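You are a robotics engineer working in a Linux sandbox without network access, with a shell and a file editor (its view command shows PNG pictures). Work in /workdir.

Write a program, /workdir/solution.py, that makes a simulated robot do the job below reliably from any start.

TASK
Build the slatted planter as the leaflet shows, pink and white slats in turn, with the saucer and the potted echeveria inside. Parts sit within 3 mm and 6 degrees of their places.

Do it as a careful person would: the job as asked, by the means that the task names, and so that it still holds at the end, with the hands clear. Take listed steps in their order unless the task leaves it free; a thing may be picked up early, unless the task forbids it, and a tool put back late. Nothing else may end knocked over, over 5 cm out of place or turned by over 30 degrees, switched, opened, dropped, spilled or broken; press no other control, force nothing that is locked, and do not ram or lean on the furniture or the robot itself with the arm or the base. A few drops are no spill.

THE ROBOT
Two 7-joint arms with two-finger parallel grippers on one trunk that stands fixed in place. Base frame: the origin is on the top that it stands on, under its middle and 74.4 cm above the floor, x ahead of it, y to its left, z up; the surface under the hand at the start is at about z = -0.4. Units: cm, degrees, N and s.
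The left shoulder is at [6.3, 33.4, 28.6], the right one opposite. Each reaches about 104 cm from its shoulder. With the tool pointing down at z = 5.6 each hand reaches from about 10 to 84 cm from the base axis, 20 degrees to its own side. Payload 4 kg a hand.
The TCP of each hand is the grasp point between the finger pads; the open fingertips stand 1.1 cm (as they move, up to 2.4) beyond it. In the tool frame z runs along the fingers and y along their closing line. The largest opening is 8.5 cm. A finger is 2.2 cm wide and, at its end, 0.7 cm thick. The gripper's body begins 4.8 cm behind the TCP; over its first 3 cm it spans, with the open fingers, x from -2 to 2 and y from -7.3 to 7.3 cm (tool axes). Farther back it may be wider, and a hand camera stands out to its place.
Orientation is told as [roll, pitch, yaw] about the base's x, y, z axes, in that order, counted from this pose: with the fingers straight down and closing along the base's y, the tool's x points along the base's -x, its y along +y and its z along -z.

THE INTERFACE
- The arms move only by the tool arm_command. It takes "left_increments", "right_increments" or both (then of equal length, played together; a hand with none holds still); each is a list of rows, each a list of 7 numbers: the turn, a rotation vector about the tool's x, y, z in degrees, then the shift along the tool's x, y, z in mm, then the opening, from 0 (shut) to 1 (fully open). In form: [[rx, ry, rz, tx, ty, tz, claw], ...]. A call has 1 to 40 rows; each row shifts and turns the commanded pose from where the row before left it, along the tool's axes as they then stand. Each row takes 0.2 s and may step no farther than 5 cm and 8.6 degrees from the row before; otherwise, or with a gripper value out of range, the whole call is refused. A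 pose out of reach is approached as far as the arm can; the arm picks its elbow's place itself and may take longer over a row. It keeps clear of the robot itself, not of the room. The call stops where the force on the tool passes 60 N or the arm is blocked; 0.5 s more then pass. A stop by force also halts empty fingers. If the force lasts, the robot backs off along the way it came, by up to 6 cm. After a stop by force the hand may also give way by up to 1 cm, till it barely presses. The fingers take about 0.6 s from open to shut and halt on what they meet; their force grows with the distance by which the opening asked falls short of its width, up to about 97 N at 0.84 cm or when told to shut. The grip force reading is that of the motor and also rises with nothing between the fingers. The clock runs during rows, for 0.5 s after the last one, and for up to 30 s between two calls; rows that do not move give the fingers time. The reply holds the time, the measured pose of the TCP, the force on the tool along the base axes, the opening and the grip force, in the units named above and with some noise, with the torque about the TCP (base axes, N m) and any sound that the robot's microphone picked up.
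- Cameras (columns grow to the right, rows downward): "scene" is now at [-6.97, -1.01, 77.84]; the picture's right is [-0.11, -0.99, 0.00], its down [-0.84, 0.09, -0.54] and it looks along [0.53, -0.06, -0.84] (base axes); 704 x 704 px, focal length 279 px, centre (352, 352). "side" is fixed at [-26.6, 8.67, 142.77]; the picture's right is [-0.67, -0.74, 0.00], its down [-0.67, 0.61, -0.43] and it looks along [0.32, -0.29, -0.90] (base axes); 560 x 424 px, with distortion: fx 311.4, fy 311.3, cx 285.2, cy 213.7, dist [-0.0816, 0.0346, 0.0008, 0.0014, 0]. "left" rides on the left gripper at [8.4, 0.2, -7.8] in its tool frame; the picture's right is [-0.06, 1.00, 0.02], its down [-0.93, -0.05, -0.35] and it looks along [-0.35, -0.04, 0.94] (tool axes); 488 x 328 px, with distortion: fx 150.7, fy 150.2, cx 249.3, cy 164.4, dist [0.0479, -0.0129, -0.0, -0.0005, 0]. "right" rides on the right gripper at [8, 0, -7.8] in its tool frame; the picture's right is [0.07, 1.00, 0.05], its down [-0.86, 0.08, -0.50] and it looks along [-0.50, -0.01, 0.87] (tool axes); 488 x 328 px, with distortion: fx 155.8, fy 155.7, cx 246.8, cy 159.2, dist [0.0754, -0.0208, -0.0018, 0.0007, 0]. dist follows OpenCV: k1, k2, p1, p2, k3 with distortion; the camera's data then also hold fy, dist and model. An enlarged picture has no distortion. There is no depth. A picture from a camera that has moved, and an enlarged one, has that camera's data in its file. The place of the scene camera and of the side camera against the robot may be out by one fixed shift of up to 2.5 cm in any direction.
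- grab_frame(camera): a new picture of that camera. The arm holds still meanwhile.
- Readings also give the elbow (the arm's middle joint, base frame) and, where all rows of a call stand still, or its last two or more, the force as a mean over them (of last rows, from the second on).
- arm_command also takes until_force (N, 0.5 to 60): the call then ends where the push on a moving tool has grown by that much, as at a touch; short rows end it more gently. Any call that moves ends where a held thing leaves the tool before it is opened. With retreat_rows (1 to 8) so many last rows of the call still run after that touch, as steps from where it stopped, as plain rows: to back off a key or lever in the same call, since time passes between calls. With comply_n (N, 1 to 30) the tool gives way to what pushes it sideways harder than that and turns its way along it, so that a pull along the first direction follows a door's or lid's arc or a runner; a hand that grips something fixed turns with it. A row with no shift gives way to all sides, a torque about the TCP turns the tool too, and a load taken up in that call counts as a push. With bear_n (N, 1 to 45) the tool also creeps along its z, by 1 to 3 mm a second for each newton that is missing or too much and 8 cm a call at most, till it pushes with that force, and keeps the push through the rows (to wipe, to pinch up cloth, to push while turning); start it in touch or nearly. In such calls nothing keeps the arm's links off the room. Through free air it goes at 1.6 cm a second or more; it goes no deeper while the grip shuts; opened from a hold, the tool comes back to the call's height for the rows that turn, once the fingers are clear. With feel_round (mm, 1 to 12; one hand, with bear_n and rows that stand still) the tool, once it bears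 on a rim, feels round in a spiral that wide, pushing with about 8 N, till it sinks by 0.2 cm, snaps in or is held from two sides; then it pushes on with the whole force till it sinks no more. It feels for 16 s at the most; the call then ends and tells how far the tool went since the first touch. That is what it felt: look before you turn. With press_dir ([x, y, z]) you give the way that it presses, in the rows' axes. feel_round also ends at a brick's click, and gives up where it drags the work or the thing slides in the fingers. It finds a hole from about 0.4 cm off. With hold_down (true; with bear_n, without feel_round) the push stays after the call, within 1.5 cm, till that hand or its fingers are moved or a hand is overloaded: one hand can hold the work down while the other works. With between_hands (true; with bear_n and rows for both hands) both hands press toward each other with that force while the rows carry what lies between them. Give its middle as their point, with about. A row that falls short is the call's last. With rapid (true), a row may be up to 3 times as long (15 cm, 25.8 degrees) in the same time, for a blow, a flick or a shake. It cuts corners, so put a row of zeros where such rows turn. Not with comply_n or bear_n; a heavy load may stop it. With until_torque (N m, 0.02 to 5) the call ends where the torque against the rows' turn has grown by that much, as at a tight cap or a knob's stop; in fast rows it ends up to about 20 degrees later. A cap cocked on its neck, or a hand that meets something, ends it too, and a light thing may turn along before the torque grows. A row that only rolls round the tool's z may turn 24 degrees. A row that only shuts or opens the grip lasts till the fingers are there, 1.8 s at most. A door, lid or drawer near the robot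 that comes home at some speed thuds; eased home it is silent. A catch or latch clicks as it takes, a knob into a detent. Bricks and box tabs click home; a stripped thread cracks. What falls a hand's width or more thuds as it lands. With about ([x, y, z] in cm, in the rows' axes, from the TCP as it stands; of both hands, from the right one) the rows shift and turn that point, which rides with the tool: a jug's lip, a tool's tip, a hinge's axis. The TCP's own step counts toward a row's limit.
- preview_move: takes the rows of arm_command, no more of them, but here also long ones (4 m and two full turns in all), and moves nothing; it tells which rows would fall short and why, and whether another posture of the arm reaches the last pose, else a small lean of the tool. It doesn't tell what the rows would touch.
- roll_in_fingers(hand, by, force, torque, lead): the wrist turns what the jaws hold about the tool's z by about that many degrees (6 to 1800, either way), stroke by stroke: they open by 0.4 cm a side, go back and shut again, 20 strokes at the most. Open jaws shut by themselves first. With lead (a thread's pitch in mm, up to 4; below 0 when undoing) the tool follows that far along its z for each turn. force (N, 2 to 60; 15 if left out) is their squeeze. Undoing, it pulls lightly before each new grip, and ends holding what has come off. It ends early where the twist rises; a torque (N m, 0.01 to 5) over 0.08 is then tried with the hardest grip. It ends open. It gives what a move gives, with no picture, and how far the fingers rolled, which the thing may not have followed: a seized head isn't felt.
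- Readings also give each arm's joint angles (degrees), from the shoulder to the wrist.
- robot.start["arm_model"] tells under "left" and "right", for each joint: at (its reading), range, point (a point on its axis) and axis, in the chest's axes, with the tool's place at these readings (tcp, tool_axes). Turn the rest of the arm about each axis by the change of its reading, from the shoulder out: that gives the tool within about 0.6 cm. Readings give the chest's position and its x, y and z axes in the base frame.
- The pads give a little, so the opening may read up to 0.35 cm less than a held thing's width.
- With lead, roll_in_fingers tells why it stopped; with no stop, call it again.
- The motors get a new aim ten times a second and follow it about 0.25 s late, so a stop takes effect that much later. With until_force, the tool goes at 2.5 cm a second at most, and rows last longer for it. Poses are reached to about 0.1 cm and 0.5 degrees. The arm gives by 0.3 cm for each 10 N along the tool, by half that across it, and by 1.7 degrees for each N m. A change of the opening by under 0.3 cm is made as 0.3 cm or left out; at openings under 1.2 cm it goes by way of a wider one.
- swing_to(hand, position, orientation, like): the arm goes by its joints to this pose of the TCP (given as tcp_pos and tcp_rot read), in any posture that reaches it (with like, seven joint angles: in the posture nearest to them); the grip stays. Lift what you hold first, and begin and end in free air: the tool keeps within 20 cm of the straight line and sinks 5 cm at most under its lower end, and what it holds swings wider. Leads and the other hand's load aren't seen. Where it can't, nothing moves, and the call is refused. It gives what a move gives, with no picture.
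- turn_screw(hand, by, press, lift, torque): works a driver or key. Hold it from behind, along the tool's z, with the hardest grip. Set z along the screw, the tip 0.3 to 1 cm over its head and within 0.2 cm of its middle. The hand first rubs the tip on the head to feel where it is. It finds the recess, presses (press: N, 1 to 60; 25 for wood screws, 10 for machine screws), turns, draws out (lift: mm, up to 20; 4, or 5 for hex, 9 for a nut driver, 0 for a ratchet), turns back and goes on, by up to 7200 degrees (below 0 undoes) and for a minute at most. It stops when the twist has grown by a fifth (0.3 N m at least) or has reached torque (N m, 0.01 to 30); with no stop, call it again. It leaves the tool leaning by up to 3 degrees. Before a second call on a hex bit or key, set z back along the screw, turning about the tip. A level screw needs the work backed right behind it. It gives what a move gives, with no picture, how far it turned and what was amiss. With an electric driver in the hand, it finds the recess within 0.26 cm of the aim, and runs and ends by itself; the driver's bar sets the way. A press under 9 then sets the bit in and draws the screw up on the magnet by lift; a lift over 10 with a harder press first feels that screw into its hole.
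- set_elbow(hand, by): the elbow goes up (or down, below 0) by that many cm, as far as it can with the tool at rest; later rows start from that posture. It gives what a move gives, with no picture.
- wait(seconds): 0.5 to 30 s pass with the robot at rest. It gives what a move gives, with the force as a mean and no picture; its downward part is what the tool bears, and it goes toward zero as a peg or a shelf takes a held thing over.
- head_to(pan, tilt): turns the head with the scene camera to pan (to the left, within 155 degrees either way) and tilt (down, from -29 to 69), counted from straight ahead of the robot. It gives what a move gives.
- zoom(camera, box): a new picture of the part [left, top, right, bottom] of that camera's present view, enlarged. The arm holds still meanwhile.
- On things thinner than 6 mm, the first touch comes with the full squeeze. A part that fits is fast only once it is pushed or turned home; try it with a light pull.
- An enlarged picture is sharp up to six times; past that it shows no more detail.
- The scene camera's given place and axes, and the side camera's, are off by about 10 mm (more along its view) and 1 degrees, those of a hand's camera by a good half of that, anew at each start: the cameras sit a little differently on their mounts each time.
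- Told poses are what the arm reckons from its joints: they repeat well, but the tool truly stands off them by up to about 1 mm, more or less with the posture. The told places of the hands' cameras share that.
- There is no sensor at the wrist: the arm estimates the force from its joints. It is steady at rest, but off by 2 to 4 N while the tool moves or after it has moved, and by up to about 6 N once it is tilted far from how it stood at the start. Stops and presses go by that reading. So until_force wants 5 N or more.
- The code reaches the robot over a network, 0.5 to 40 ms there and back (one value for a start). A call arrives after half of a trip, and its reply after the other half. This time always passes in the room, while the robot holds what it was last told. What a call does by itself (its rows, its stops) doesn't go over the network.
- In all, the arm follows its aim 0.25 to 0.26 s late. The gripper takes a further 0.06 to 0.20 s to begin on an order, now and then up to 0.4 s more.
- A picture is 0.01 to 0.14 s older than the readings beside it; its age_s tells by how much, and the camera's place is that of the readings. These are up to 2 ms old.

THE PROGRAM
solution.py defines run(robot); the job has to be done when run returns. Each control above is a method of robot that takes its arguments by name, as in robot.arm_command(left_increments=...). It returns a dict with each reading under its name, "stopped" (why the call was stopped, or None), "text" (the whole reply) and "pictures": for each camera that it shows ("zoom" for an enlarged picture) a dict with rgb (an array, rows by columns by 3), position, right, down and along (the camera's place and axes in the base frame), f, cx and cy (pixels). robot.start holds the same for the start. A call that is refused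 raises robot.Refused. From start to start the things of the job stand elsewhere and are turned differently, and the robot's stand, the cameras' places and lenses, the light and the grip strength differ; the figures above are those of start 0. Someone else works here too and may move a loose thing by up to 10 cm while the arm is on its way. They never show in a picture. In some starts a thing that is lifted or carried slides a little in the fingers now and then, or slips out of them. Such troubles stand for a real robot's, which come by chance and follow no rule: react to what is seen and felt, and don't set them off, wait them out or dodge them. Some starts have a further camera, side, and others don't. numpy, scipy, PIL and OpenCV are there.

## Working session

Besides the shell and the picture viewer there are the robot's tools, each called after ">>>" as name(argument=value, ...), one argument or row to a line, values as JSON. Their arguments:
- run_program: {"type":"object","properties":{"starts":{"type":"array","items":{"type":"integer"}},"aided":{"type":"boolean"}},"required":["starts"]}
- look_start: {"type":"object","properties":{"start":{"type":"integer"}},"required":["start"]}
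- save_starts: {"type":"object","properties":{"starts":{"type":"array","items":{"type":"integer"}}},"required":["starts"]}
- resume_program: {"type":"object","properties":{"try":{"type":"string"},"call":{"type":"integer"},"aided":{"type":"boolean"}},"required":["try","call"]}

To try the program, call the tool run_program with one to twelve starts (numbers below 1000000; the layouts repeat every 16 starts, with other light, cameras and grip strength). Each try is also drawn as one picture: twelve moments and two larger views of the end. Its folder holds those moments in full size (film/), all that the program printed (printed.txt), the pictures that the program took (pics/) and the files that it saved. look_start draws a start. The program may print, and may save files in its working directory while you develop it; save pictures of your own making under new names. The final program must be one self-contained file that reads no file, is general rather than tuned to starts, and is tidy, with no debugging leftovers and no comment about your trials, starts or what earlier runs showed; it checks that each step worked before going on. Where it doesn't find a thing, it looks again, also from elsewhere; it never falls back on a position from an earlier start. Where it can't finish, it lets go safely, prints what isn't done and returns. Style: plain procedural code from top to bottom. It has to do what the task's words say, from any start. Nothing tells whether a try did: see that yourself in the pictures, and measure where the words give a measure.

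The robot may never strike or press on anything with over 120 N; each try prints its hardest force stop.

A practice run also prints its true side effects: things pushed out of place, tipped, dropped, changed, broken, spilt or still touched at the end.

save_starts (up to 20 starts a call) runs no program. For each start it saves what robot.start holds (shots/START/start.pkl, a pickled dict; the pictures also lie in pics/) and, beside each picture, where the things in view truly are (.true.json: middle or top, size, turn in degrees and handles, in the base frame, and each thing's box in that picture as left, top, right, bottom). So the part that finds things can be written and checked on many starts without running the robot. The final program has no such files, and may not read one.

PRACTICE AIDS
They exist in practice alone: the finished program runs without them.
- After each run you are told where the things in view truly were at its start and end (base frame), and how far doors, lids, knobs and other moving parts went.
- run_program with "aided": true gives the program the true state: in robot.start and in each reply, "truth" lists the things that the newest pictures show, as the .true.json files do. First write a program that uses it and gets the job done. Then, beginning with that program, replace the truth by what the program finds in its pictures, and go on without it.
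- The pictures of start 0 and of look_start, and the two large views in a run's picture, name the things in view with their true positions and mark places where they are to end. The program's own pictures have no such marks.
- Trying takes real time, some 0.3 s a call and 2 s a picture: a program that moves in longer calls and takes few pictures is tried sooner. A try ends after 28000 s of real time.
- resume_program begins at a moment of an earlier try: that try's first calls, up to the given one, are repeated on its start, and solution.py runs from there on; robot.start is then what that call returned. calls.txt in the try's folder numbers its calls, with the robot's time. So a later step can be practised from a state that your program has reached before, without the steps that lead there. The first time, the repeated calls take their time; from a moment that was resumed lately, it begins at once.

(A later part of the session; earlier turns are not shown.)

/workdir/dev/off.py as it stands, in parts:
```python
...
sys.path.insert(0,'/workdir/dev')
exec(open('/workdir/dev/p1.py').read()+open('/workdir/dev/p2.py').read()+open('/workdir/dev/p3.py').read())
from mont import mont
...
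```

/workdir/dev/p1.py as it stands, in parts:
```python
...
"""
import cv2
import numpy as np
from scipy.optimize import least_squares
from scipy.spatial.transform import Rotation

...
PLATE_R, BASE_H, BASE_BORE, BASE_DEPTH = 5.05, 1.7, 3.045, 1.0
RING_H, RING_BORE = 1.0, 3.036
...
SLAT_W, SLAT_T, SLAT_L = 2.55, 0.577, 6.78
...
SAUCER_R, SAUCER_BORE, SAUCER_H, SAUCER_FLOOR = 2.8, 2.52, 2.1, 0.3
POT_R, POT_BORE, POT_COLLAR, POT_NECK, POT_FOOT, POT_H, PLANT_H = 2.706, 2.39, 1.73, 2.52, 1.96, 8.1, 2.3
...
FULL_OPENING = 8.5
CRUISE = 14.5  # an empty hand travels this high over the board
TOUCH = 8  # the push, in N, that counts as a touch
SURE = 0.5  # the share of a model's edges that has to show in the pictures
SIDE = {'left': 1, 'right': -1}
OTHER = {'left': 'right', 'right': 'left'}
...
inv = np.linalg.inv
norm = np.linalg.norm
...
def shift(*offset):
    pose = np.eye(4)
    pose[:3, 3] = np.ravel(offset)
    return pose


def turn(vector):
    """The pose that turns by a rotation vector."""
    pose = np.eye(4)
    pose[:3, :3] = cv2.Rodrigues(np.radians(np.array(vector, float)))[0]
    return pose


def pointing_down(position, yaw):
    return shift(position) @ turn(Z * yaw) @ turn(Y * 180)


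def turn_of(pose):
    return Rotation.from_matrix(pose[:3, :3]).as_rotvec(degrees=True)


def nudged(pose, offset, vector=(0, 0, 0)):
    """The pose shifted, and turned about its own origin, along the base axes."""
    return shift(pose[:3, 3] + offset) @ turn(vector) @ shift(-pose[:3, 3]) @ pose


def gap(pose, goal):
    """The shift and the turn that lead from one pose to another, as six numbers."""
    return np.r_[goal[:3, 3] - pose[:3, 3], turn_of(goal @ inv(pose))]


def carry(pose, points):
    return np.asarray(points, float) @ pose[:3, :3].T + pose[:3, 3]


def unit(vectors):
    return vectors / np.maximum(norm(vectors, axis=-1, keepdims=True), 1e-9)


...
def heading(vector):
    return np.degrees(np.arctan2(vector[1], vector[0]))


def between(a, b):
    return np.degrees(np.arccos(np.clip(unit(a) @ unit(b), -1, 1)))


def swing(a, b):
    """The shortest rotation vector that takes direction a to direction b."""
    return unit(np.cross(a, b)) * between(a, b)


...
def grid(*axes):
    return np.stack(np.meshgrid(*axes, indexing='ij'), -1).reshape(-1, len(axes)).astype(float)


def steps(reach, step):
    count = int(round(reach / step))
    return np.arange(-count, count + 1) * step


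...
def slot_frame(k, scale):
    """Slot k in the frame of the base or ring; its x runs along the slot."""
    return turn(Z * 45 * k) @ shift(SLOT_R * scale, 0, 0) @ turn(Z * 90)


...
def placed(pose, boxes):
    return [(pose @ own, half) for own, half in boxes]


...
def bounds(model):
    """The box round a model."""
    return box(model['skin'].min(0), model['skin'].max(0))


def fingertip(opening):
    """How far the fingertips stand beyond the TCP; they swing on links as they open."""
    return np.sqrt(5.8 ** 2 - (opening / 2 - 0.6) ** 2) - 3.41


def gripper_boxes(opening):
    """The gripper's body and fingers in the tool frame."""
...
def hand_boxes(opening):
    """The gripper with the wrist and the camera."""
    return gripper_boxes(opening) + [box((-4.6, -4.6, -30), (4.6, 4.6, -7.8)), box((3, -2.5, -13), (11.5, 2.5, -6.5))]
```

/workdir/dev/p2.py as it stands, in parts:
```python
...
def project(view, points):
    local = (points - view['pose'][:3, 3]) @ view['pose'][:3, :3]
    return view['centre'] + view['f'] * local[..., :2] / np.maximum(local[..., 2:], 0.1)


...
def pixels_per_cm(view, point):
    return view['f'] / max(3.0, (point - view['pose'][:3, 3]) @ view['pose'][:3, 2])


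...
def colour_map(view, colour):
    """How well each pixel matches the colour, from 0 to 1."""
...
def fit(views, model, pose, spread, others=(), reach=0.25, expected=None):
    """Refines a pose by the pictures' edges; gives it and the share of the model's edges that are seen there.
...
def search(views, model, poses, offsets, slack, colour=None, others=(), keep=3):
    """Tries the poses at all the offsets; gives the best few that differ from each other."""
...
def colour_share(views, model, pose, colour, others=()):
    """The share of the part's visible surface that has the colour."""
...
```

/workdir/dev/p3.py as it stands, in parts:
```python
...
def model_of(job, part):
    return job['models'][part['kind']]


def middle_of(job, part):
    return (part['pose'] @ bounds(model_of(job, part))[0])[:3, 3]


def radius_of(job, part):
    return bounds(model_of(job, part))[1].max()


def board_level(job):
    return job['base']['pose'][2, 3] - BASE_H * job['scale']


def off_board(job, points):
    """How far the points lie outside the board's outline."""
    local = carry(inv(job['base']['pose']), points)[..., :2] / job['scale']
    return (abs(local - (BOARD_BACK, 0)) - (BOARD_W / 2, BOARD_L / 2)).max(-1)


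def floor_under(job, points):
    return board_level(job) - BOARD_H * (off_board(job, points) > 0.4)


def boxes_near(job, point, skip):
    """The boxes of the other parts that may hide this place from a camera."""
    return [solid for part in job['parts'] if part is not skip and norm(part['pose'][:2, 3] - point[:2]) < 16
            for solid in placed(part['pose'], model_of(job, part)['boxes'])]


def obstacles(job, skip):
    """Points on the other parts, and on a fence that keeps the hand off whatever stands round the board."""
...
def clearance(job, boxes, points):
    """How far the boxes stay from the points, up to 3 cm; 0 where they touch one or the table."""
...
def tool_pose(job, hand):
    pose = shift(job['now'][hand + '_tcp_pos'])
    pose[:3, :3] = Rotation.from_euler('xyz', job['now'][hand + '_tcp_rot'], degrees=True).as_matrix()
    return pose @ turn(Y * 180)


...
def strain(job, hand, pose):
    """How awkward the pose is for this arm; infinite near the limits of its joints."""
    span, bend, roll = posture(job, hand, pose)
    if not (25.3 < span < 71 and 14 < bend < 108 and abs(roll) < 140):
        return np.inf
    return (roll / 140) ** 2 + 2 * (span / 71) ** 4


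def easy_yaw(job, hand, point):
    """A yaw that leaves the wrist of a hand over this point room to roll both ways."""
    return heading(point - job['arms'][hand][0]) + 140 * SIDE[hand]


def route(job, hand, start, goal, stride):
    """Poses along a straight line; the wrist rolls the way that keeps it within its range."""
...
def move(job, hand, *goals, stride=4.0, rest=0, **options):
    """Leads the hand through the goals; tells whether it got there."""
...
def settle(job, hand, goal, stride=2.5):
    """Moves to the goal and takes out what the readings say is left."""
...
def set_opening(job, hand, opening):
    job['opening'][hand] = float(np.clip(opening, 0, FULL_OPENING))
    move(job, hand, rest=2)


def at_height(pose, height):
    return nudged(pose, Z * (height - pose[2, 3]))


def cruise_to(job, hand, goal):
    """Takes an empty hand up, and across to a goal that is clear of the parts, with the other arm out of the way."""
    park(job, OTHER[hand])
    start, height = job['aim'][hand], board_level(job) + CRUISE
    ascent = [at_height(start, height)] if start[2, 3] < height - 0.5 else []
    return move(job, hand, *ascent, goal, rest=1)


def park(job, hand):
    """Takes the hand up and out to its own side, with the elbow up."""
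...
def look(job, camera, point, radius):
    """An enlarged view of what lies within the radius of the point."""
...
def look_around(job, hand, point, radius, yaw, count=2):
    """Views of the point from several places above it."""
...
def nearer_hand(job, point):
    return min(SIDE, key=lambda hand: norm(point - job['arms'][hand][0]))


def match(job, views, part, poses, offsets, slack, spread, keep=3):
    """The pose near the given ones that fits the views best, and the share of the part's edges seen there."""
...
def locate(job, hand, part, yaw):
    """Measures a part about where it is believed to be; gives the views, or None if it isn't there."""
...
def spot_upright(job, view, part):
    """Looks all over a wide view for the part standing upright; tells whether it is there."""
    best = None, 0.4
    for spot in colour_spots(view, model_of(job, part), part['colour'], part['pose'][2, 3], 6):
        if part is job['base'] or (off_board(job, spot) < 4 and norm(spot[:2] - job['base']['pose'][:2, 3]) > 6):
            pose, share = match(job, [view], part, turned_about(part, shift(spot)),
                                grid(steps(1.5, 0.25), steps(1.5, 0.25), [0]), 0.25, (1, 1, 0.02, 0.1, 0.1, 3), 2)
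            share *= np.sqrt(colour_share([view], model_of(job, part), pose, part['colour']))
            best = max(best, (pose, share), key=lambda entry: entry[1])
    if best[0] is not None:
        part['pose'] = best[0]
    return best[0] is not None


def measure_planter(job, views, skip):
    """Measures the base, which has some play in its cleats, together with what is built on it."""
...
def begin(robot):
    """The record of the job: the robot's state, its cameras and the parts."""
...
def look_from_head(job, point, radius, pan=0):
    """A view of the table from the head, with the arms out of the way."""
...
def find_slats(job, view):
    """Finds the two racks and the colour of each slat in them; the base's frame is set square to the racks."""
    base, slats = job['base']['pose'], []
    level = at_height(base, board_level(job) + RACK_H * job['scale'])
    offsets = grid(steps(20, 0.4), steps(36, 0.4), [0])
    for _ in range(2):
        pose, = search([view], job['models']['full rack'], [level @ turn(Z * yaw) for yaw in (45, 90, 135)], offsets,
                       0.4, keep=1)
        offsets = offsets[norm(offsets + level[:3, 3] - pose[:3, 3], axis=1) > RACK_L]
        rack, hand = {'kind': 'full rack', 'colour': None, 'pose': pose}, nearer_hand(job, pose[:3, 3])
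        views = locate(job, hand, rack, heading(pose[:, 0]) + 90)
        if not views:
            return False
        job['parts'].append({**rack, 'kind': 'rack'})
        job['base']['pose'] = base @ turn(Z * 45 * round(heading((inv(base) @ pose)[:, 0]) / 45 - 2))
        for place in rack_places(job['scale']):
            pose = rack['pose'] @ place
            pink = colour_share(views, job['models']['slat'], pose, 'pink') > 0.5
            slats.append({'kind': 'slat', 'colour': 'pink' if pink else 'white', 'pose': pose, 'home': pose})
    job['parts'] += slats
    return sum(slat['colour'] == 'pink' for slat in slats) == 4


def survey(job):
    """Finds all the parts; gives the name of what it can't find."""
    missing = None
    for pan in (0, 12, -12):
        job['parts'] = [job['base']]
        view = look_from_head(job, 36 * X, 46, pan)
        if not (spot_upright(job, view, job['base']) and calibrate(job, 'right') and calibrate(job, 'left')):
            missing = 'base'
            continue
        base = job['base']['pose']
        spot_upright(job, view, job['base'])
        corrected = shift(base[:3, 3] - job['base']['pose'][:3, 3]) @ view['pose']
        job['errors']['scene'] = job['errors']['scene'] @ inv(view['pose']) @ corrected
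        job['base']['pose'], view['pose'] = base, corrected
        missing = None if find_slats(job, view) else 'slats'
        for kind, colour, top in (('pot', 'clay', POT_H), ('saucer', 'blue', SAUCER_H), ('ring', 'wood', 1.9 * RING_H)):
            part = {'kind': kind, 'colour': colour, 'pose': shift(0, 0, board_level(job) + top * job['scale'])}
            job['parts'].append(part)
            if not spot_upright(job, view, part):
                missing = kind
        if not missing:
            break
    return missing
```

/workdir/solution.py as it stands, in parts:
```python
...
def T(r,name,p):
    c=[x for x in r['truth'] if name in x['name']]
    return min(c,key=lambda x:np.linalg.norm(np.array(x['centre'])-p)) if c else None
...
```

View /tmp/m.png

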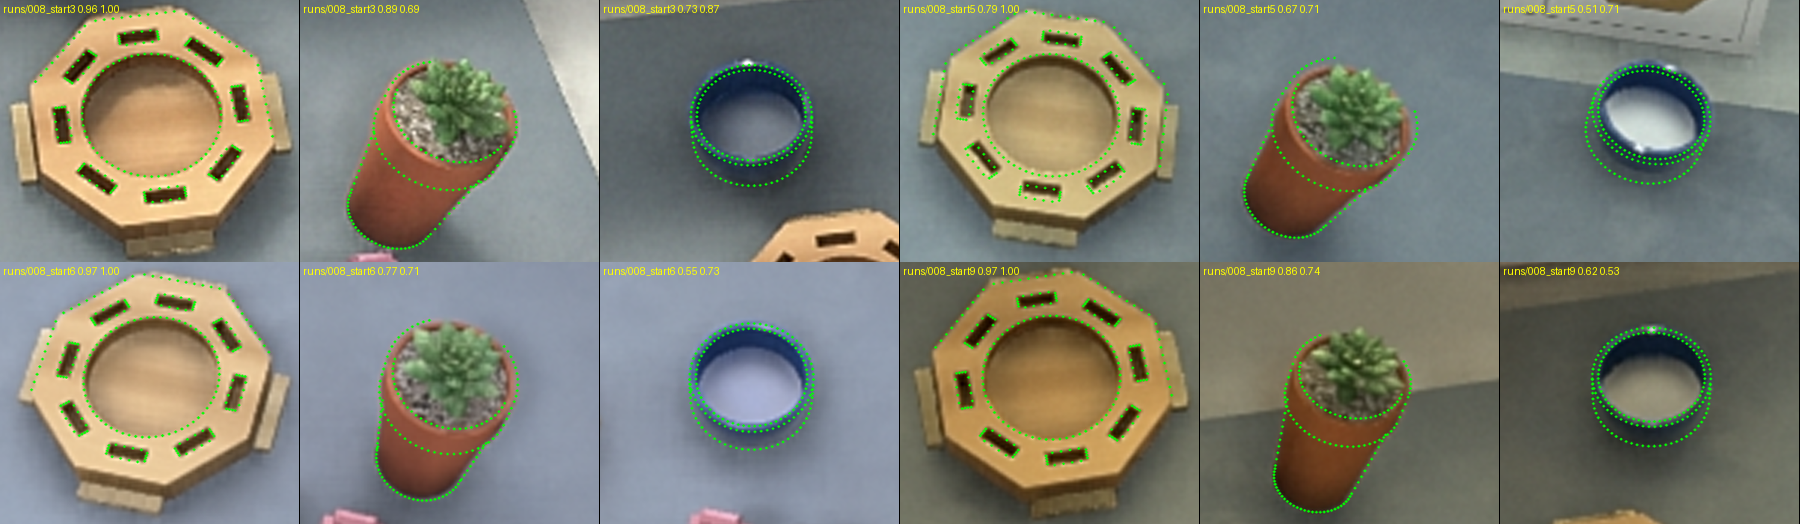

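```bash
cd /workdir; python - <<'E'
s=open('dev/p3.py').read()
s=s.replace("best = None, 0.4\n","best = None, 0.15\n").replace("share *= np.sqrt(colour_share([view], model_of(job, part), pose, part['colour']))","share *= colour_share([view], model_of(job, part), pose, part['colour'])")
s=s.replace('''        corrected = shift(base[:3, 3] - job['base']['pose'][:3, 3]) @ view['pose']
''','''        seen, _ = fit([view], job['models']['base'], job['base']['pose'], (2, 2, 2, 0.1, 0.1, 3))
        corrected = shift(base[:3, 3] - seen[:3, 3]) @ view['pose']
''')
open('dev/p3.py','w').write(s)
E
cat > dev/p4.py <<'E'
# ---------------------------------------------------------------- choosing a grip and a seat

def slat_flips():
    return [np.eye(4)] + [turn(180 * axis) for axis in (Z, X, Y)]


def grip(frame, depth, width, margin, cost=0.0, final=True):
    """A grip whose fingertips reach so deep along the frame's z; with a final one the part can be built in."""
    return {'hold': frame @ shift(0, 0, depth - fingertip(width)), 'width': width, 'cost': cost, 'final': final,
            'opening': min(FULL_OPENING, width + margin)}


def slat_grips(scale, upright):
    down, grips = turn(Y * 180), []
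    for flip in slat_flips():
        end = flip @ shift(0, 0, SLAT_L / 2 * scale - 1.2) @ down
        grips += [grip(end @ turn(Y * lean), 1.3, SLAT_T * scale, 1.9, abs(lean) / 20) for lean in steps(18, 6)]
        if upright:
            continue
        for (roll, width), along, lean, depth in product(((0, SLAT_T), (90, SLAT_W)), (1.0, 1.7), range(0, 106, 15),
                                                         (0.9, 0.5, 0.17, -0.1)):
            frame = flip @ shift(0, 0, along) @ turn(Z * roll) @ down @ turn(Y * lean)
            cost = abs(lean - 90) / 60 + 0.3 / (depth + 0.3) + abs(along - 1.7)
            grips += [grip(frame, depth, width * scale, margin, cost + 0.5 / margin, False) for margin in (1.6, 0.7)]
    return grips


def grips_for(job, part):
    scale = job['scale']
    if part['kind'] == 'slat':
        return slat_grips(scale, abs(part['pose'][2, 2]) > 0.99)
    if part['kind'] == 'ring':
        inner = np.sqrt((RING_BORE * scale) ** 2 - 1.1 ** 2)
        wall = PLATE_R * scale - inner
        return [grip(pointing_down((0, 0, 0), yaw) @ shift(0, way * (inner + wall / 2), 0), depth, wall, 1.6, 1 - depth)
                for yaw, way, depth in product(range(0, 360, 45), (1, -1), (RING_H * scale, 0.8))]
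    radius, depth, margins = (SAUCER_R, 0.95, (1.6, 0.8)) if part['kind'] == 'saucer' else (POT_R, 1.35, (3, 1.6))
    return [grip(pointing_down((0, 0, 0), yaw), depth * scale, 2 * radius * scale, margin, 0.5 / margin)
            for yaw, margin in product(range(0, 360, 15), margins)]


def seats_for(job, part):
    """All the poses, in the base's frame, in which the part is where the leaflet wants it."""
    scale = job['scale']
    if part['kind'] == 'slat':
        slots = [slot_frame(k, scale) @ shift(0, 0, (SLAT_L / 2 - BASE_DEPTH) * scale)
                 for k in range(part['colour'] == 'white', 8, 2)]
        taken = [other['seat'][:3, 3] for other in job['parts'] if 'seat' in other and other is not part]
        return [slot @ flip for slot in slots if norm(taken - slot[:3, 3], axis=1).min() > 1 for flip in slat_flips()]
    top = {'saucer': SAUCER_H, 'ring': SLAT_L, 'pot': POT_H + SAUCER_FLOOR}[part['kind']] - BASE_DEPTH
    return [shift(0, 0, top * scale) @ turn(Z * yaw) for yaw in range(0, 360, 45 if part['kind'] == 'ring' else 15)]


def release_opening(part, width):
    return width + {'slat': 0.85, 'ring': 1.1, 'saucer': 1.4, 'pot': 2.6}[part['kind']]


def cheapest(options, extra):
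    """Of (cost, ...) options the one whose cost with its extra cost is least, or None if none is possible."""
    best, least = None, np.inf
    for option in sorted(options, key=lambda entry: entry[0]):
        if option[0] >= least:
            break
        cost = option[0] + extra(*option[1:])
        if cost < least:
            best, least = (cost, *option[1:]), cost
    return best


def crowding(job, pose, opening, points):
    """A cost for how near the hand comes to other things at this pose and on its way in."""
    room = clearance(job, placed(pose, hand_boxes(opening)), points)
    for back in (2.5, 5):
        if room > 0.05:
            room = min(room, clearance(job, placed(pose @ shift(0, 0, -back), hand_boxes(opening)), points))
    return 0.6 / room - 0.2 if room > 0.05 else np.inf


def choose_seat(job, hand, part, hold, width, points):
    """The seat that this hand reaches best with this hold: (cost, seat, tool pose) or None."""
    poses = [(seat, job['base']['pose'] @ seat @ hold) for seat in seats_for(job, part)]
    options = [(strain(job, hand, pose), seat, pose) for seat, pose in poses if pose[2, 2] < -0.8]
    return cheapest(options, lambda seat, pose: 0.3 * crowding(job, pose, release_opening(part, width), points))


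def choose_grip(job, part, hands):
    """The best hand and grip for the part as it lies: (cost, hand, grip) or None."""
    points, options = obstacles(job, part), []
    for option, hand in product(grips_for(job, part), hands):
        pose = part['pose'] @ option['hold']
        if pose[2, 2] < -0.6:
            failures = sum(who == hand and norm(gap(pose, tried)[3:]) < 20 for who, tried in part.get('failed', []))
            cost = max(strain(job, hand, pose), strain(job, hand, pose @ shift(0, 0, -4)))
            options.append((cost + option['cost'] + failures + 5 * (not option['final']), hand, option))

    def extra(hand, option):
        pose = part['pose'] @ option['hold']
        if not clearance(job, placed(pose, gripper_boxes(option['width'])), points):
            return np.inf
        cost = crowding(job, pose, option['opening'], points)
        if option['final'] and cost < np.inf:
            cost += (choose_seat(job, hand, part, option['hold'], option['width'], points) or (np.inf,))[0]
        return cost

    return cheapest(options, extra)


# ---------------------------------------------------------------- finding a part that has moved or fallen

def loose_patches(job, view, part):
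    """Where the view shows the part's colour outside the parts that are accounted for; the likeliest first."""
    mask = (colour_map(view, part['colour']) > 0.5).astype(np.uint8)
    outlines = [carry(other['pose'], model_of(job, other)['skin']) for other in job['parts']
                if other is not part and other['colour'] == part['colour']]
    for points in outlines:
        if (carry(inv(view['pose']), points)[:, 2] > 1).all():
            cv2.fillConvexPoly(mask, cv2.convexHull(np.rint(project(view, points)).astype(np.int32)), 0)
    eye, patches = view['pose'][:3, 3], []
    size = int(0.4 * view['f'] / (eye[2] - board_level(job))) + 1
    _, _, stats, middles = cv2.connectedComponentsWithStats(cv2.morphologyEx(mask, cv2.MORPH_OPEN, np.ones((size, size))))
    for area, middle in zip(stats[1:, cv2.CC_STAT_AREA], middles[1:]):
        ray = view['pose'][:3, :3] @ np.r_[(middle - view['centre']) / view['f'], 1]
        point = eye + ray * (board_level(job) + 0.9 - eye[2]) / min(ray[2], -1e-3)
        area = area / pixels_per_cm(view, point) ** 2 / radius_of(job, part) ** 2
        if 0.15 < area < 5 and off_board(job, point) < 12:
            patches.append((abs(np.log(area / 1.2)) + norm(point[:2] - part['pose'][:2, 3]) / 10, point))
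    return [point for _, point in sorted(patches, key=lambda entry: entry[0])[:3]]


def resting_poses(job, part, point):
    """The part turned every way, with its lowest point on the table under the given point."""
    model = model_of(job, part)
    if part['kind'] == 'slat':
        angles = product(range(0, 360, 10), (90, 78, 66, 54, 42, 30), np.arange(0, 180, 22.5))
    elif part['kind'] == 'ring':
        angles = product(range(0, 360, 30), (0, 8, 16, 26, 38, 52), range(0, 45, 6))
    else:
        angles = product(range(0, 360, 12), range(0, 181, 12), [0])
    poses = []
    for yaw, tilt, roll in angles:
        pose = turn(Z * yaw) @ turn(Y * tilt) @ turn(Z * roll) @ inv(bounds(model)[0])
        poses.append(shift(*point[:2], floor_under(job, point) - carry(pose, model['skin'])[:, 2].min()) @ pose)
    return poses


def identify(job, part, point):
    """Looks at this place from three sides for the part, lying in any way; tells whether it is there."""
    hand = nearer_hand(job, point)
    views = look_around(job, hand, point, radius_of(job, part) + 2.5, easy_yaw(job, hand, point), 3)
    offsets = grid(steps(1.4, 0.35), steps(1.4, 0.35), (0, 0.8, 1.6))
    pose, share = match(job, views, part, resting_poses(job, part, point), offsets, 0.35, (1, 1, 1, 15, 15, 15), 16)
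    pose, share = fit(views, model_of(job, part), pose, (1, 1, 1, 9, 9, 9), boxes_near(job, point, part)) if share else (pose, 0)
    if share > SURE:
        part['pose'] = pose
    return share > SURE


def seek(job, part):
    """Searches for a part that isn't where it was: from the hand, from the head, and from the hand farther off."""
    last = np.r_[part['pose'][:2, 3], board_level(job)]
    for offset in ((0, 0, 0), None, (7, 0, 0), (0, 12, 0), (0, -12, 0)):
        if offset is None:
            view = look_from_head(job, last, 25)
        else:
            hand = nearer_hand(job, last + offset)
            over = pointing_down(last + offset + 22 * Z, easy_yaw(job, hand, last + offset))
            cruise_to(job, hand, over @ shift(-3, 0, 0))
            view = look(job, hand, last + offset, 22)
        if part['kind'] != 'slat':
            part['pose'] = shift(*last[:2], part['home'][2, 3])
            if spot_upright(job, view, part):
                hand = nearer_hand(job, part['pose'][:3, 3])
                if locate(job, hand, part, easy_yaw(job, hand, part['pose'][:3, 3])):
                    return True
        if any(identify(job, part, point) for point in loose_patches(job, view, part)):
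            return True
    return False


def watch_pot(job, hand, part):
    """The pot is tall enough to be in a hand's way, so where it is near, see that it stands where it did."""
    pot = next(other for other in job['parts'] if other['kind'] == 'pot')
    if pot is not part and 'seat' not in pot and norm(pot['pose'][:2, 3] - part['pose'][:2, 3]) < 24:
        view = look(job, hand, middle_of(job, pot), 15)
        if colour_share([view], model_of(job, pot), pot['pose'], 'clay') < 0.5:
            job['now'] = job['robot'].wait(seconds=1)
            view = look(job, hand, middle_of(job, pot), 15)
        spot_upright(job, view, pot)


# ---------------------------------------------------------------- picking up

def holding(job, hand, part):
    """Whether the fingers are held apart by the part."""
    width = job['now'][hand + '_grip_width']
    return width > max(0.3, job['opening'][hand] + 0.07) and abs(width - part['width']) < 0.7


def close_on(job, hand, part, choice, views):
    """Comes up to the part, measures it once more from near, and grips it; tells whether it is held."""
    model, others = model_of(job, part), boxes_near(job, part['pose'][:3, 3], part)
    if not move(job, hand, part['pose'] @ choice['hold'] @ shift(0, 0, -4), rest=1):
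        return False
    view = look(job, hand, middle_of(job, part), radius_of(job, part) + 0.8)
    pose, _ = fit(views + [view], model, part['pose'], (0.3, 0.3, 0.15, 0.7, 0.7, 2), others)
    if fit([view], model, pose, (0.05, 0.05, 0.05, 0.3, 0.3, 0.3), others, 0.1)[1] < 0.8 * SURE:
        return False
    part['pose'], part['width'], goal = pose, choice['width'], pose @ choice['hold']
    move(job, hand, goal @ shift(0, 0, -3))
    move(job, hand, goal, stride=0.5, until_force=TOUCH)
    if norm(gap(tool_pose(job, hand), goal)[:3]) > 0.25 or not settle(job, hand, job['aim'][hand]):
        return False
    set_opening(job, hand, {'slat': 0, 'ring': choice['width'] - 1}.get(part['kind'], choice['width'] - 0.4))
    part['held'] = inv(tool_pose(job, hand)) @ pose
    return holding(job, hand, part)


def back_off(job, hand, opening):
    set_opening(job, hand, opening)
    move(job, hand, job['aim'][hand] @ shift(0, 0, -4), stride=1.5)


def pick_up(job, part):
    """Finds the part and grips it; gives the hand and the grip, or None."""
    views = None
    if not part.pop('lost', False):
        _, hand, choice = choose_grip(job, part, SIDE) or (0, nearer_hand(job, part['pose'][:3, 3]), None)
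        yaw = heading((part['pose'] @ choice['hold'])[:, 1]) - 90 if choice else easy_yaw(job, hand, part['pose'][:3, 3])
        views = locate(job, hand, part, yaw)
    if not views:
        part['lost'] = not seek(job, part)
        return None
    watch_pot(job, hand, part)
    plan = choose_grip(job, part, [hand])
    if not plan:
        return None
    choice = plan[2]
    goal = part['pose'] @ choice['hold']
    near = goal @ shift(0, 0, -4)
    job['opening'][hand] = choice['opening']
    if cruise_to(job, hand, at_height(near, max(near[2, 3], board_level(job) + CRUISE))):
        if close_on(job, hand, part, choice, views):
            return hand, choice
        back_off(job, hand, choice['opening'])
    part.setdefault('failed', []).append((hand, goal))
    return None


# ---------------------------------------------------------------- carrying and building in

def measure_held(job, hand, part):
    """Sees how the part sits in the fingers, where it may have slid; tells whether it is still there."""
    if not holding(job, hand, part):
        return False
    tool, model, held = tool_pose(job, hand), model_of(job, part), part['held']
    part['pose'] = tool @ held
    view = look(job, hand, middle_of(job, part), radius_of(job, part) + 0.8)
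    view['pose'], view['hides'] = inv(tool) @ view['pose'], placed(inv(tool), view['hides'])
    best, share = fit([view], model, held, (0.04, 0.15, 0.02, 0.5, 0.1, 1))
    guesses = [nudged(held, (0, 0, 0), X * tilt) for tilt in (steps(12, 4) if part['kind'] == 'ring' else [0])]
    slides = np.outer(np.arange(-0.6, 2.2, 0.1), -tool[2, :3])
    spread = (0.02, 0.15, 1, 0.5, 1, 1) if part['kind'] == 'slat' else (0.3, 0.3, 1, 8, 8, 3)
    for guess in search([view], model, guesses, slides, 0.1):
        pose, seen = fit([view], model, guess, spread)
        if seen > share + 0.05:
            best, share = pose, seen
    part['held'], part['pose'] = best, tool @ best
    return True


def carry_to(job, hand, part, goal):
    """Lifts the part till its way is free, and takes it to a place over the goal."""
    start, points = job['aim'][hand], obstacles(job, part)
    boxes = hand_boxes(part['width']) + placed(part['held'], [bounds(model_of(job, part))])
    for height in max(start[2, 3], goal[2, 3]) + np.arange(0, 20):
        ends = at_height(start, height), at_height(goal, height)
        way = [ends[0]] + route(job, hand, *ends, 1.5)
        if all(clearance(job, placed(nudged(pose, -Z), boxes), points) > 0.7 for pose in way):
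            break
    arrived = move(job, hand, ends[0], stride=2.0) and move(job, hand, ends[1], stride=3.0, rest=1)
    part['pose'] = tool_pose(job, hand) @ part['held']
    return arrived


def lower_into(job, hand, goal, entry):
    """Feels down to the goal, which lies so deep in its seat; gives how far above the goal the hand stops."""
    for force in (TOUCH, TOUCH, 2.5 * TOUCH):
        move(job, hand, at_height(job['aim'][hand], goal[2, 3] - 0.35), stride=0.3, until_force=force)
        left = tool_pose(job, hand)[2, 3] - goal[2, 3]
        if left < 0.15 or abs(left - entry) < 0.35:
            break
    return left


def build_in(job, hand, part):
    """Takes the held part to its seat and lets go of it there; tells whether it went in."""
    plan = choose_seat(job, hand, part, inv(part['held']), part['width'], obstacles(job, part))
    if not plan or not carry_to(job, hand, part, plan[2]):
        return False
    seat, entry = plan[1], BASE_DEPTH * job['scale']
    hover = (SLAT_L if part['kind'] == 'pot' else entry) + 1.1
    for x, y in ((0, 0), (0, 0), (0.22, 0), (-0.22, 0), (0, 0.2), (0, -0.2), (0.45, 0), (-0.45, 0)):
        if not measure_held(job, hand, part):
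            return False
        move(job, hand, nudged(job['base']['pose'] @ seat @ inv(part['held']), Z * hover), stride=2.0, rest=1)
        if not measure_held(job, hand, part):
            return False
        measure_planter(job, [look(job, hand, job['base']['pose'][:3, 3] + 2 * Z, PLATE_R + 1.8)], part)
        goal = job['base']['pose'] @ seat @ shift(x, y, 0) @ inv(part['held'])
        settle(job, hand, nudged(goal, Z * (hover - 0.3)))
        left = lower_into(job, hand, goal, entry)
        if left < 0.2 or not holding(job, hand, part):
            part['seat'], part['pose'] = seat, job['base']['pose'] @ seat
            back_off(job, hand, release_opening(part, part['width']))
            return True
        move(job, hand, at_height(job['aim'][hand], goal[2, 3] + hover), stride=1.0, rest=1)
    return False


def set_aside(job, hand, part):
    """Puts the held part down on a free spot of the board."""
    points, here = obstacles(job, part), part['pose'][:3, 3]
    spots = np.r_[here[:2], board_level(job)] + grid(steps(26, 2), steps(26, 2), [0])
    spots = spots[off_board(job, spots) < -4]
    room = cKDTree(points[:, :2]).query(spots[:, :2])[0]
    spot = spots[np.argmax(np.minimum(room, 7) - norm(spots - here, axis=1) / 15)]
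    pose = part['pose']
    up = pose[:3, 1] * np.sign(pose[2, 1]) if part['kind'] == 'slat' else pose[:3, 2]
    if between(up, Z) < 50:
        pose = nudged(pose, 0, swing(up, Z))
    pose = nudged(pose, spot - (*here[:2], carry(pose, model_of(job, part)['skin'])[:, 2].min()))
    goal = pose @ inv(part['held'])
    if carry_to(job, hand, part, goal) and move(job, hand, nudged(goal, 2 * Z), stride=2.0):
        move(job, hand, nudged(goal, -0.3 * Z), stride=0.3, until_force=TOUCH)
    part['pose'] = tool_pose(job, hand) @ part['held']
    back_off(job, hand, release_opening(part, part['width']))


def hand_over(job, giver, part):
    """Passes a slat to the other hand, which takes it by its free end; gives the hand that holds it then."""
    taker, options = OTHER[giver], []
    for choice, yaw, tilt in product(slat_grips(job['scale'], True), steps(40, 20), steps(30, 15)):
        relative = part['held'] @ choice['hold']
        if choice['cost'] == 0 and relative[:3, 2] @ (part['held'][:3, 3] - 2 * Z) < 0:
            down, across = unit(Z + relative[:3, 2]), unit(Z - relative[:3, 2]) * SIDE[taker]
            give = np.eye(4)
            give[:3, :3] = np.cross(down, across), across, -down
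            give = shift(job['base']['pose'][:3, 3] + (9, 0, 15)) @ turn(Z * yaw) @ turn(X * tilt) @ give
            cost = strain(job, giver, give) + strain(job, taker, give @ relative) + (abs(yaw) + abs(tilt)) / 100
            options.append((cost, give, choice))
    points = obstacles(job, part)
    plan = cheapest(options, lambda give, choice: crowding(job, give, part['width'], points)
                    + crowding(job, give @ part['held'] @ choice['hold'], choice['opening'], points))
    if not plan or not carry_to(job, giver, part, plan[1]) or not measure_held(job, giver, part):
        return giver
    choice, given, views = plan[2], dict(part), []
    goal = part['pose'] @ choice['hold']
    job['opening'][taker] = choice['opening']
    move(job, taker, goal @ shift(0, 0, -16))
    for aside in (6, -6):
        move(job, taker, goal @ shift(-3, aside, -7), rest=1)
        views.append(look(job, taker, part['pose'][:3, 3], radius_of(job, part) + 1))
        views[-1]['hides'] += placed(tool_pose(job, giver), gripper_boxes(part['width']))
    part['pose'], share = match(job, views, part, [part['pose']], grid(*[steps(0.6, 0.2)] * 3), 0.2, (1, 1, 1, 5, 5, 5))
    if share > 0.8 * SURE and close_on(job, taker, part, choice, views):
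        back_off(job, giver, given['width'] + 2)
        leaver = giver
    else:
        part.update(given)
        back_off(job, taker, choice['opening'])
        leaver = taker
    move(job, leaver, job['aim'][leaver] @ shift(0, 0, -10))
    park(job, leaver)
    return OTHER[leaver]


def is_seated(job, hand, parts):
    """Looks whether these parts sit in their seats; those that don't are marked as lost."""
    centre = job['base']['pose'][:3, 3] + 3 * Z
    yaw = heading(job['aim'][hand][:, 1]) - 90
    views = look_around(job, hand, centre, PLATE_R + 2, yaw)
    measure_planter(job, views, None)
    for part in parts:
        pose, share = match(job, views, part, [part['pose']], grid([0], [0], np.arange(0, 1.2, 0.2)), 0.2,
                            (0.3, 0.3, 0.3, 3, 3, 3))
        off = gap(part['pose'] @ bounds(model_of(job, part))[0], pose @ bounds(model_of(job, part))[0])
        if share < 0.8 * SURE or norm(off[:3]) > 0.3 or norm(off[3:5]) > 5:
            del part['seat']
            part['pose'], part['lost'] = pose, share < 0.8 * SURE
    return all('seat' in part for part in parts)


def install(job, part):
    """Gets one part into its seat, trying again where it moves, slips or jams; tells whether it is in."""
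    for _ in range(12):
        taken = pick_up(job, part)
        if part.get('lost'):
            return False
        if not taken:
            continue
        hand, choice = taken
        holder = hand if choice['final'] else hand_over(job, hand, part)
        if (choice['final'] or holder != hand) and build_in(job, holder, part):
            if is_seated(job, holder, [part]):
                return True
        elif holding(job, holder, part):
            set_aside(job, holder, part)
        else:
            print('The %s slipped out of the fingers.' % name_of(part))
            part['lost'] = True
            back_off(job, holder, release_opening(part, part['width']))
    return False


# ---------------------------------------------------------------- the job

def name_of(part):
    return {'slat': part['colour'] + ' slat', 'ring': 'top ring', 'pot': 'potted echeveria'}.get(part['kind'], 'saucer')


def still_to_do(job):
    """The parts that aren't built in, in the leaflet's order; of like ones, those near the working hand first."""
    order = ['saucer', 'pink slat', 'white slat', 'top ring', 'potted echeveria']
    side = -1 if 'left' in job['parked'] else 1
    loose = [part for part in job['parts'] if part['kind'] != 'rack' and 'seat' not in part]
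    return sorted(loose, key=lambda part: (order.index(name_of(part)), -side * part['pose'][1, 3]))


def run(robot):
    job = begin(robot)
    missing = survey(job)
    while not missing and still_to_do(job):
        if not install(job, still_to_do(job)[0]):
            break
    for hand in SIDE:
        park(job, hand)
    if missing:
        print('Not done: nothing is built, as the %s could not be found.' % missing)
    elif still_to_do(job):
        print('Not done; still to be built in: %s.' % ', '.join(name_of(part) for part in still_to_do(job)))
    else:
        print('The planter is built.')
E
sed -i 's/^import cv2$/from itertools import product\n\nimport cv2/; s/^from scipy.spatial.transform/from scipy.spatial import cKDTree\nfrom scipy.spatial.transform/' dev/p1.py
python - <<'E'
s=open('/workdir/dev/p3.py').read()
s=s.replace("""                missing = kind
""","""                missing = kind
            part['home'] = part['pose']
""").replace(", 'pose': pose, 'home': pose})",", 'pose': pose})")
open('/workdir/dev/p3.py','w').write(s)
E
cat > dev/hook.py <<'E'


# ======== development hook
import pickle, time, traceback
np.set_printoptions(precision=2, suppress=True, linewidth=220)
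DEV = {'views': [], 'lines': [], 'depth': 0, 'job': None}
def say(*a):
    j = DEV['job']; DEV['lines'].append('%6.1f v%-3d ' % (j['now']['t'] if j else 0, len(DEV['views'])) + ' ' * DEV['depth'] + ' '.join(str(x) for x in a))
def p6(T): return np.r_[T[:3, 3], turn_of(T)]
def brief(x):
    if isinstance(x, dict) and 'kind' in x: return '%s/%s@%s' % (x['kind'], x['colour'], x['pose'][:3, 3])
    if isinstance(x, dict) and 'hold' in x: return 'grip(%s w%.2f o%.1f %s)' % (p6(turn(Y*180) @ x['hold']).round(1), x['width'], x['opening'], x['final'])
    if isinstance(x, dict): return '.'
    if isinstance(x, np.ndarray): return str(p6(x) if x.shape == (4, 4) else x if x.size < 7 else '..')
    if isinstance(x, tuple): return '(' + ' '.join(brief(y) for y in x) + ')'
    if isinstance(x, list): return '[%d]' % len(x)
    if isinstance(x, float): return '%.2f' % x
    return str(x)
def traced(name, before=False):
    f = globals()[name]
    def g(*a, **k):
        args = ' '.join(brief(x) for x in a if isinstance(x, str) or (isinstance(x, dict) and 'kind' in x))
        if before: say('>', name, args)
        DEV['depth'] += 1; t = time.process_time()
        try: r = f(*a, **k)
        finally: DEV['depth'] -= 1
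        say(name, args, '->', brief(r), 'cpu%.0f' % (time.process_time() - t) if time.process_time() - t > 2 else '')
        return r
    globals()[name] = g
def after(name, fn):
    f = globals()[name]
    def g(*a, **k):
        pre = [dict(x) if isinstance(x, dict) else x for x in a]
        r = f(*a, **k); fn(r, pre, *a, **k); return r
    globals()[name] = g
def _look(v, pre, job, cam, point, radius):
    v['id'] = len(DEV['views'])
    DEV['views'].append(dict(pic=DEV['pic'], pose=v['pose'], board=v['board'], hides=v['hides'], cam=cam, fits=[], scale=job['scale'],
        parts=[dict(p) for p in job['parts']], tool={h: tool_pose(job, h) for h in SIDE}, t=job['now']['t'], truth=DEV.get('truth'),
        by=[f.name for f in traceback.extract_stack() if f.name not in ('g', '_look')][-3:]))
def _fit(r, pre, views, model, *a, **k):
    for v in views: DEV['views'][v['id']]['fits'].append((next((n for n, m in DEV['job']['models'].items() if m is model), 'base'), DEV['views'][v['id']]['pose'] @ inv(v['pose']) @ r[0], r[1]))
def _truth(part):
    n = {'slat': 'slat', 'pot': 'echev', 'ring': 'top ring', 'saucer': 'saucer', 'base': 'planter base'}[part['kind']]
    c = middle_of(DEV['job'], part); T = [x for x in DEV.get('truth') or [] if n in x['name']]
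    if not T: return ''
    t = min(T, key=lambda x: norm(x['centre'] - c)); return 'TRUE-EST %s tilt %s' % (t['centre'] - c, t['tilt'])
def _held(r, pre, job, hand, part):
    say('held', r, 'change', gap(pre[2]['held'], part['held']), 'shares', np.array([f[2] for f in DEV['views'][-1]['fits']]), 'w', job['now'][hand + '_grip_width'], job['now'][hand + '_finger_force'], _truth(part))
def _move(r, pre, job, hand, *goals, **k):
    n = job['now']
    if not r and 'as much as was asked' not in str(n['stopped']):
        say('MOVE FAILED', hand, brief(goals[-1]) if goals else '', 'at', brief(tool_pose(job, hand)), n[hand + '_joint angles'], str(n['stopped'])[:90], [x[:70] for x in n if x not in job['robot'].start and 'mean' not in x][:3])
def _planter(r, pre, job, views, skip):
    say('planter', r, gap(DEV.setdefault('B', job['base']['pose']), job['base']['pose'])[[0, 1, 5]], np.array([f[2] for f in DEV['views'][-1]['fits']]))
def _seated(r, pre, job, hand, parts):
    say('seated', r, [(str(gap(p['pose'], f[1])), round(f[2], 2)) for p in parts[:1] for f in sorted([f for f in DEV['views'][-1]['fits'] if f[0] == p['kind']], key=lambda f: -f[2])[:1]], _truth(parts[0]))
after('make_view', lambda r, pre, pic, *a: DEV.update(pic=pic)); after('look', _look); after('fit', _fit); after('measure_held', _held)
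after('move', _move); after('measure_planter', _planter); after('is_seated', _seated); after('begin', lambda r, *a: DEV.update(job=r))
for n in 'match spot_upright calibrate solve_mount find_slats choose_grip close_on lower_into carry_to identify loose_patches'.split(): traced(n)
for n in 'survey install seek hand_over set_aside'.split(): traced(n, True)
class Spy:
    def __init__(s, r): s.r = r
    def __getattr__(s, n):
        f = getattr(s.r, n)
        if n not in ('zoom', 'swing_to'): return f
        def g(**k):
            try: r = f(**k)
            except s.r.Refused as e: say('REFUSED', n, str(e)[:150]); raise
            DEV['truth'] = r.get('truth'); return r
        return g
_run = run
def run(robot):
    try: _run(Spy(robot))
    except Exception: say(traceback.format_exc()); print('CRASH')
    finally:
        pickle.dump(DEV['views'], open('log.pkl', 'wb')); open('trace.txt', 'w').write('\n'.join(DEV['lines']) + '\n')
E
cat > dev/mk.sh <<'E'
#!/bin/bash
# mk.sh [extra dev files]: builds solution.py
cd /workdir/dev; cat p1.py p2.py p3.py p4.py "$@" > ../solution.py; python -c "exec(open('/workdir/solution.py').read())" && wc -l ../solution.py
E
chmod +x dev/mk.sh; dev/mk.sh hook.py; python dev/t6.py | cut -c1-150 | sed -n '7p;9,10p;13p'
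```

```text
1379 ../solution.py
_start3 [ 0.4 -1.4 -0.2] 0.95 0.76 [ -4.7 -19.4] [-4.9 19.2] pot [-0.2 -0.6] 0.74 0.0 saucer [ 0.1 -0.1] 0.67 0.0 ring [0.4 0.2] 0.99 2s
_start5 [-2.3  1.6 -0.6] 0.57 0.44 [-4.2 18.5] [ -4.6 -18.2] pot [0.1 1.1] 0.55 saucer [-1.3  1.2] 0.42 ring [-0.2 -0.6] 0.87 2s
_start6 [-1.5  1.9  1. ] 0.94 0.77 [-5.2 18.7] [ -4.4 -18.9] pot [0.4 0.1] 0.64 saucer [0.  0.1] 0.48 ring [-0.3  0.1] 1.0 2s
_start9 [-0.1 -0.2 -1.2] 0.92 0.75 [-4.2 19.1] [ -5.3 -18.9] pot [-0.4 -0.1] 0.74 0.0 saucer [-0.1 -0.1] 0.45 ring [ 0.3 -0.1] 1.0 2s
```

>>> run_program(
  starts=[0],
  aided=true,
)

```text
start 0: the program ran to its end; ended at 452 s after 275 calls; force stops 0; side effects: none; picture: runs/010_start0/film.png
truly, at the start (base frame, cm): pink slat middle [26.5, 15.9, 4.3], turned 88.0 degrees; white slat middle [25.4, -14.2, 4.3], turned 88.0 degrees; pink slat middle [26.9, 28.0, 4.3], turned 88.0 degrees; white slat middle [26.8, 24.0, 4.3], turned 88.0 degrees; pink slat middle [25.1, -22.3, 4.3], turned 88.0 degrees; white slat middle [25.3, -18.2, 4.3], turned 88.0 degrees; pink slat middle [26.7, 20.0, 4.3], turned 88.0 degrees; white slat middle [25.6, -10.2, 4.3], turned 88.0 degrees; top ring middle [39.6, 21.5, 1.9], turned -119.0 degrees; drip saucer middle [34.9, -14.4, 1.6], turned 69.0 degrees; potted echeveria middle [32.6, -27.4, 5.7], turned 143.0 degrees; planter leaflet middle [61.6, 3.0, 12.9], turned -91.0 degrees; planter project board middle [34.6, 2.5, 0.8], turned -92.0 degrees; planter base middle [30.8, 2.7, 1.4], turned -92.0 degrees; yellow t-shirt middle [29.1, 58.4, 3.1], its own corners (two of the hem, then the upper outer ends) [[23.0, 56.2, -0.2], [28.2, 60.7, -0.2], [39.6, 56.9, -0.2], [31.4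, 54.4, -0.3]], the middle of its top edge [30.6, 56.2, 7.3], 17% lying open
truly, at the end (base frame, cm): pink slat middle [31.0, 6.6, 4.6], turned 179.0 degrees; white slat middle [25.4, -14.2, 4.3], turned 88.0 degrees; pink slat middle [34.8, 2.6, 4.6], turned 89.0 degrees; white slat middle [26.8, 24.0, 4.3], turned 88.0 degrees; pink slat middle [26.9, 2.8, 4.6], turned 89.0 degrees; white slat middle [25.3, -18.2, 4.3], turned 88.0 degrees; pink slat middle [30.8, -1.2, 4.6], turned 179.0 degrees; white slat middle [25.5, -10.2, 4.3], turned 88.0 degrees; top ring middle [39.6, 21.5, 1.9], turned -119.0 degrees; drip saucer middle [30.9, 2.7, 2.2], turned 97.0 degrees; potted echeveria middle [32.6, -27.4, 5.7], turned 143.0 degrees; yellow t-shirt middle [29.1, 58.4, 3.1], its own corners (two of the hem, then the upper outer ends) [[23.0, 56.2, -0.2], [28.2, 60.7, -0.2], [39.6, 56.9, -0.2], [31.4, 54.4, -0.3]], the middle of its top edge [30.6, 56.2, 7.3], 17% lying open
Not done; still to be built in: white slat, white slat, white slat, white slat, top ring, potted echeveria.
```

```bash
cd /workdir; wc -l runs/010_start0/trace.txt; grep -v " match \|spot_upright" runs/010_start0/trace.txt | tr -s ' ' | cut -c1-210 | sed -n '1,32p'; echo ...; grep -n "white" runs/010_start0/trace.txt | tr -s ' '| cut -c1-200 | head -8
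```

```text
138 runs/010_start0/trace.txt
 0.0 v0 > survey 
 32.8 v6 solve_mount -> ([ 0. -0.58 0.06 -0.38 -0.02 -0.24] [30.86 2.69 2.16 0. 0. -2.1 ] 1.00 0.34) 
 32.8 v6 calibrate right -> True 
 59.0 v11 solve_mount -> ([ 0.44 -0.18 0.96 -0.19 0.24 -0. ] [30.76 2.71 2.12 0. 0. -2.33] 1.00 0.33) 
 59.0 v11 calibrate left -> True 
 76.2 v15 find_slats -> True 
 76.2 v15 survey -> None cpu6
 76.2 v15 > install saucer/blue@[ 34.82 -14.3 2.52]
 76.2 v15 choose_grip saucer/blue@[ 34.82 -14.3 2.52] -> (1.06 right grip([ 0. 0. -1. 0. -0. 150.] w5.58 o7.2 True)) cpu4
 84.3 v18 choose_grip saucer/blue@[ 34.94 -14.34 2.64] -> (1.06 right grip([ 0. 0. -1. 0. -0. 150.] w5.58 o7.2 True)) cpu4
 98.3 v19 close_on right saucer/blue@[ 34.94 -14.34 2.64] -> True 
 101.4 v19 carry_to right saucer/blue@[ 34.94 -14.34 2.64] -> True 
 101.4 v20 held True change [0.04 0.01 0.01 0. 0.01 0.01] shares [0.89 0.88 0.68 0.58] w 5.6 28.1 TRUE-EST [-0.03 -0.04 -0.04] tilt 1
 102.4 v21 held True change [-0.01 0.02 -0. -0.01 0.01 0.01] shares [0.91 0.91 0.57 0.67] w 5.6 28.0 TRUE-EST [-0.04 0.02 -0.01] tilt 1
 102.4 v22 planter True [ 0. 0. -0.] [0.97 0.98]
 107.6 v22 lower_into right -> 0.08 
 113.1 v24 planter True [-0.01 0. 0.12] [0.96 0.96]
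 113.1 v24 seated True [('[ 0.02 0.01 -0. -1.72 2.41 0.27]', np.float64(0.8))] TRUE-EST [-0.06 0. 0.05] tilt 0
 113.1 v24 install saucer/blue@[ 34.82 -14.3 2.52] -> True cpu10
 113.1 v24 > install slat/pink@[ 25.14 -22.22 4.29]
 113.1 v24 choose_grip slat/pink@[ 25.14 -22.22 4.29] -> (0.97 right grip([ -0.1 -0. -3.3 -9.4 -0. -179.8] w0.58 o2.5 True)) 
 118.2 v28 choose_grip slat/pink@[ 25.13 -22.24 4.3 ] -> (0.97 right grip([ -0.1 -0. -3.3 -9.4 -0. -179.8] w0.58 o2.5 True)) 
 125.4 v29 close_on right slat/pink@[ 25.13 -22.24 4.3 ] -> True 
 129.6 v29 carry_to right slat/pink@[ 25.13 -22.24 4.3 ] -> True 
 129.6 v30 held True change [ 0.03 -0.04 0. -0.38 0.01 0.41] shares [0.67 0.65 0.71 0.6 ] w 0.55 94.3 TRUE-EST [-0.01 -0.01 0.03] tilt 0
 130.9 v31 held True change [ 0.01 -0.01 -0. -0.27 0.01 0.42] shares [0.66 0.65 0.65 0.63] w 0.55 94.8 TRUE-EST [-0.01 -0.06 -0.01] tilt 1
 130.9 v32 planter True [-0. -0.03 0.14] [0.88 0.88]
 136.1 v32 lower_into right -> 0.08 
 141.4 v34 planter True [ 0.06 -0.02 0.51] [0.86 0.86]
 141.4 v34 seated True [('[ 0.01 0.01 0.1 -0.07 -0.41 0.37]', np.float64(0.79))] TRUE-EST [-0.03 0.01 0.09] tilt 0
 141.4 v34 install slat/pink@[ 25.14 -22.22 4.29] -> True 
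 141.4 v34 > install slat/pink@[26.45 15.99 4.25]
...
104: 234.7 v58 > install slat/white@[26.78 23.97 4.23]
105: 234.7 v58 choose_grip slat/white@[26.78 23.97 4.23] -> (1.06 left grip([ 0.1 0. -3.3 0. -6. 0. ] w0.58 o2.5 True)) 
106: 239.8 v60 match slat/white@[26.78 23.97 4.23] -> ([26.78 23.97 4.23 -0.33 -0.1 87.66] 0.00) 
107: 239.8 v60 > seek slat/white@[26.78 23.97 4.23]
108: 241.5 v61 loose_patches slat/white@[26.78 23.97 4.23] -> [2] 
109: 245.6 v64 match slat/white@[26.78 23.97 4.23] -> ([ 41.43 22.48 4.2 20.49 -23.52 -60.39] 0.18) cpu12
110: 245.6 v64 identify slat/white@[26.78 23.97 4.23] -> False cpu12
111: 261.7 v67 match slat/white@[26.78 23.97 4.23] -> ([30.32 7.27 3.68 9.36 28.72 5.25] 0.41) cpu12
```

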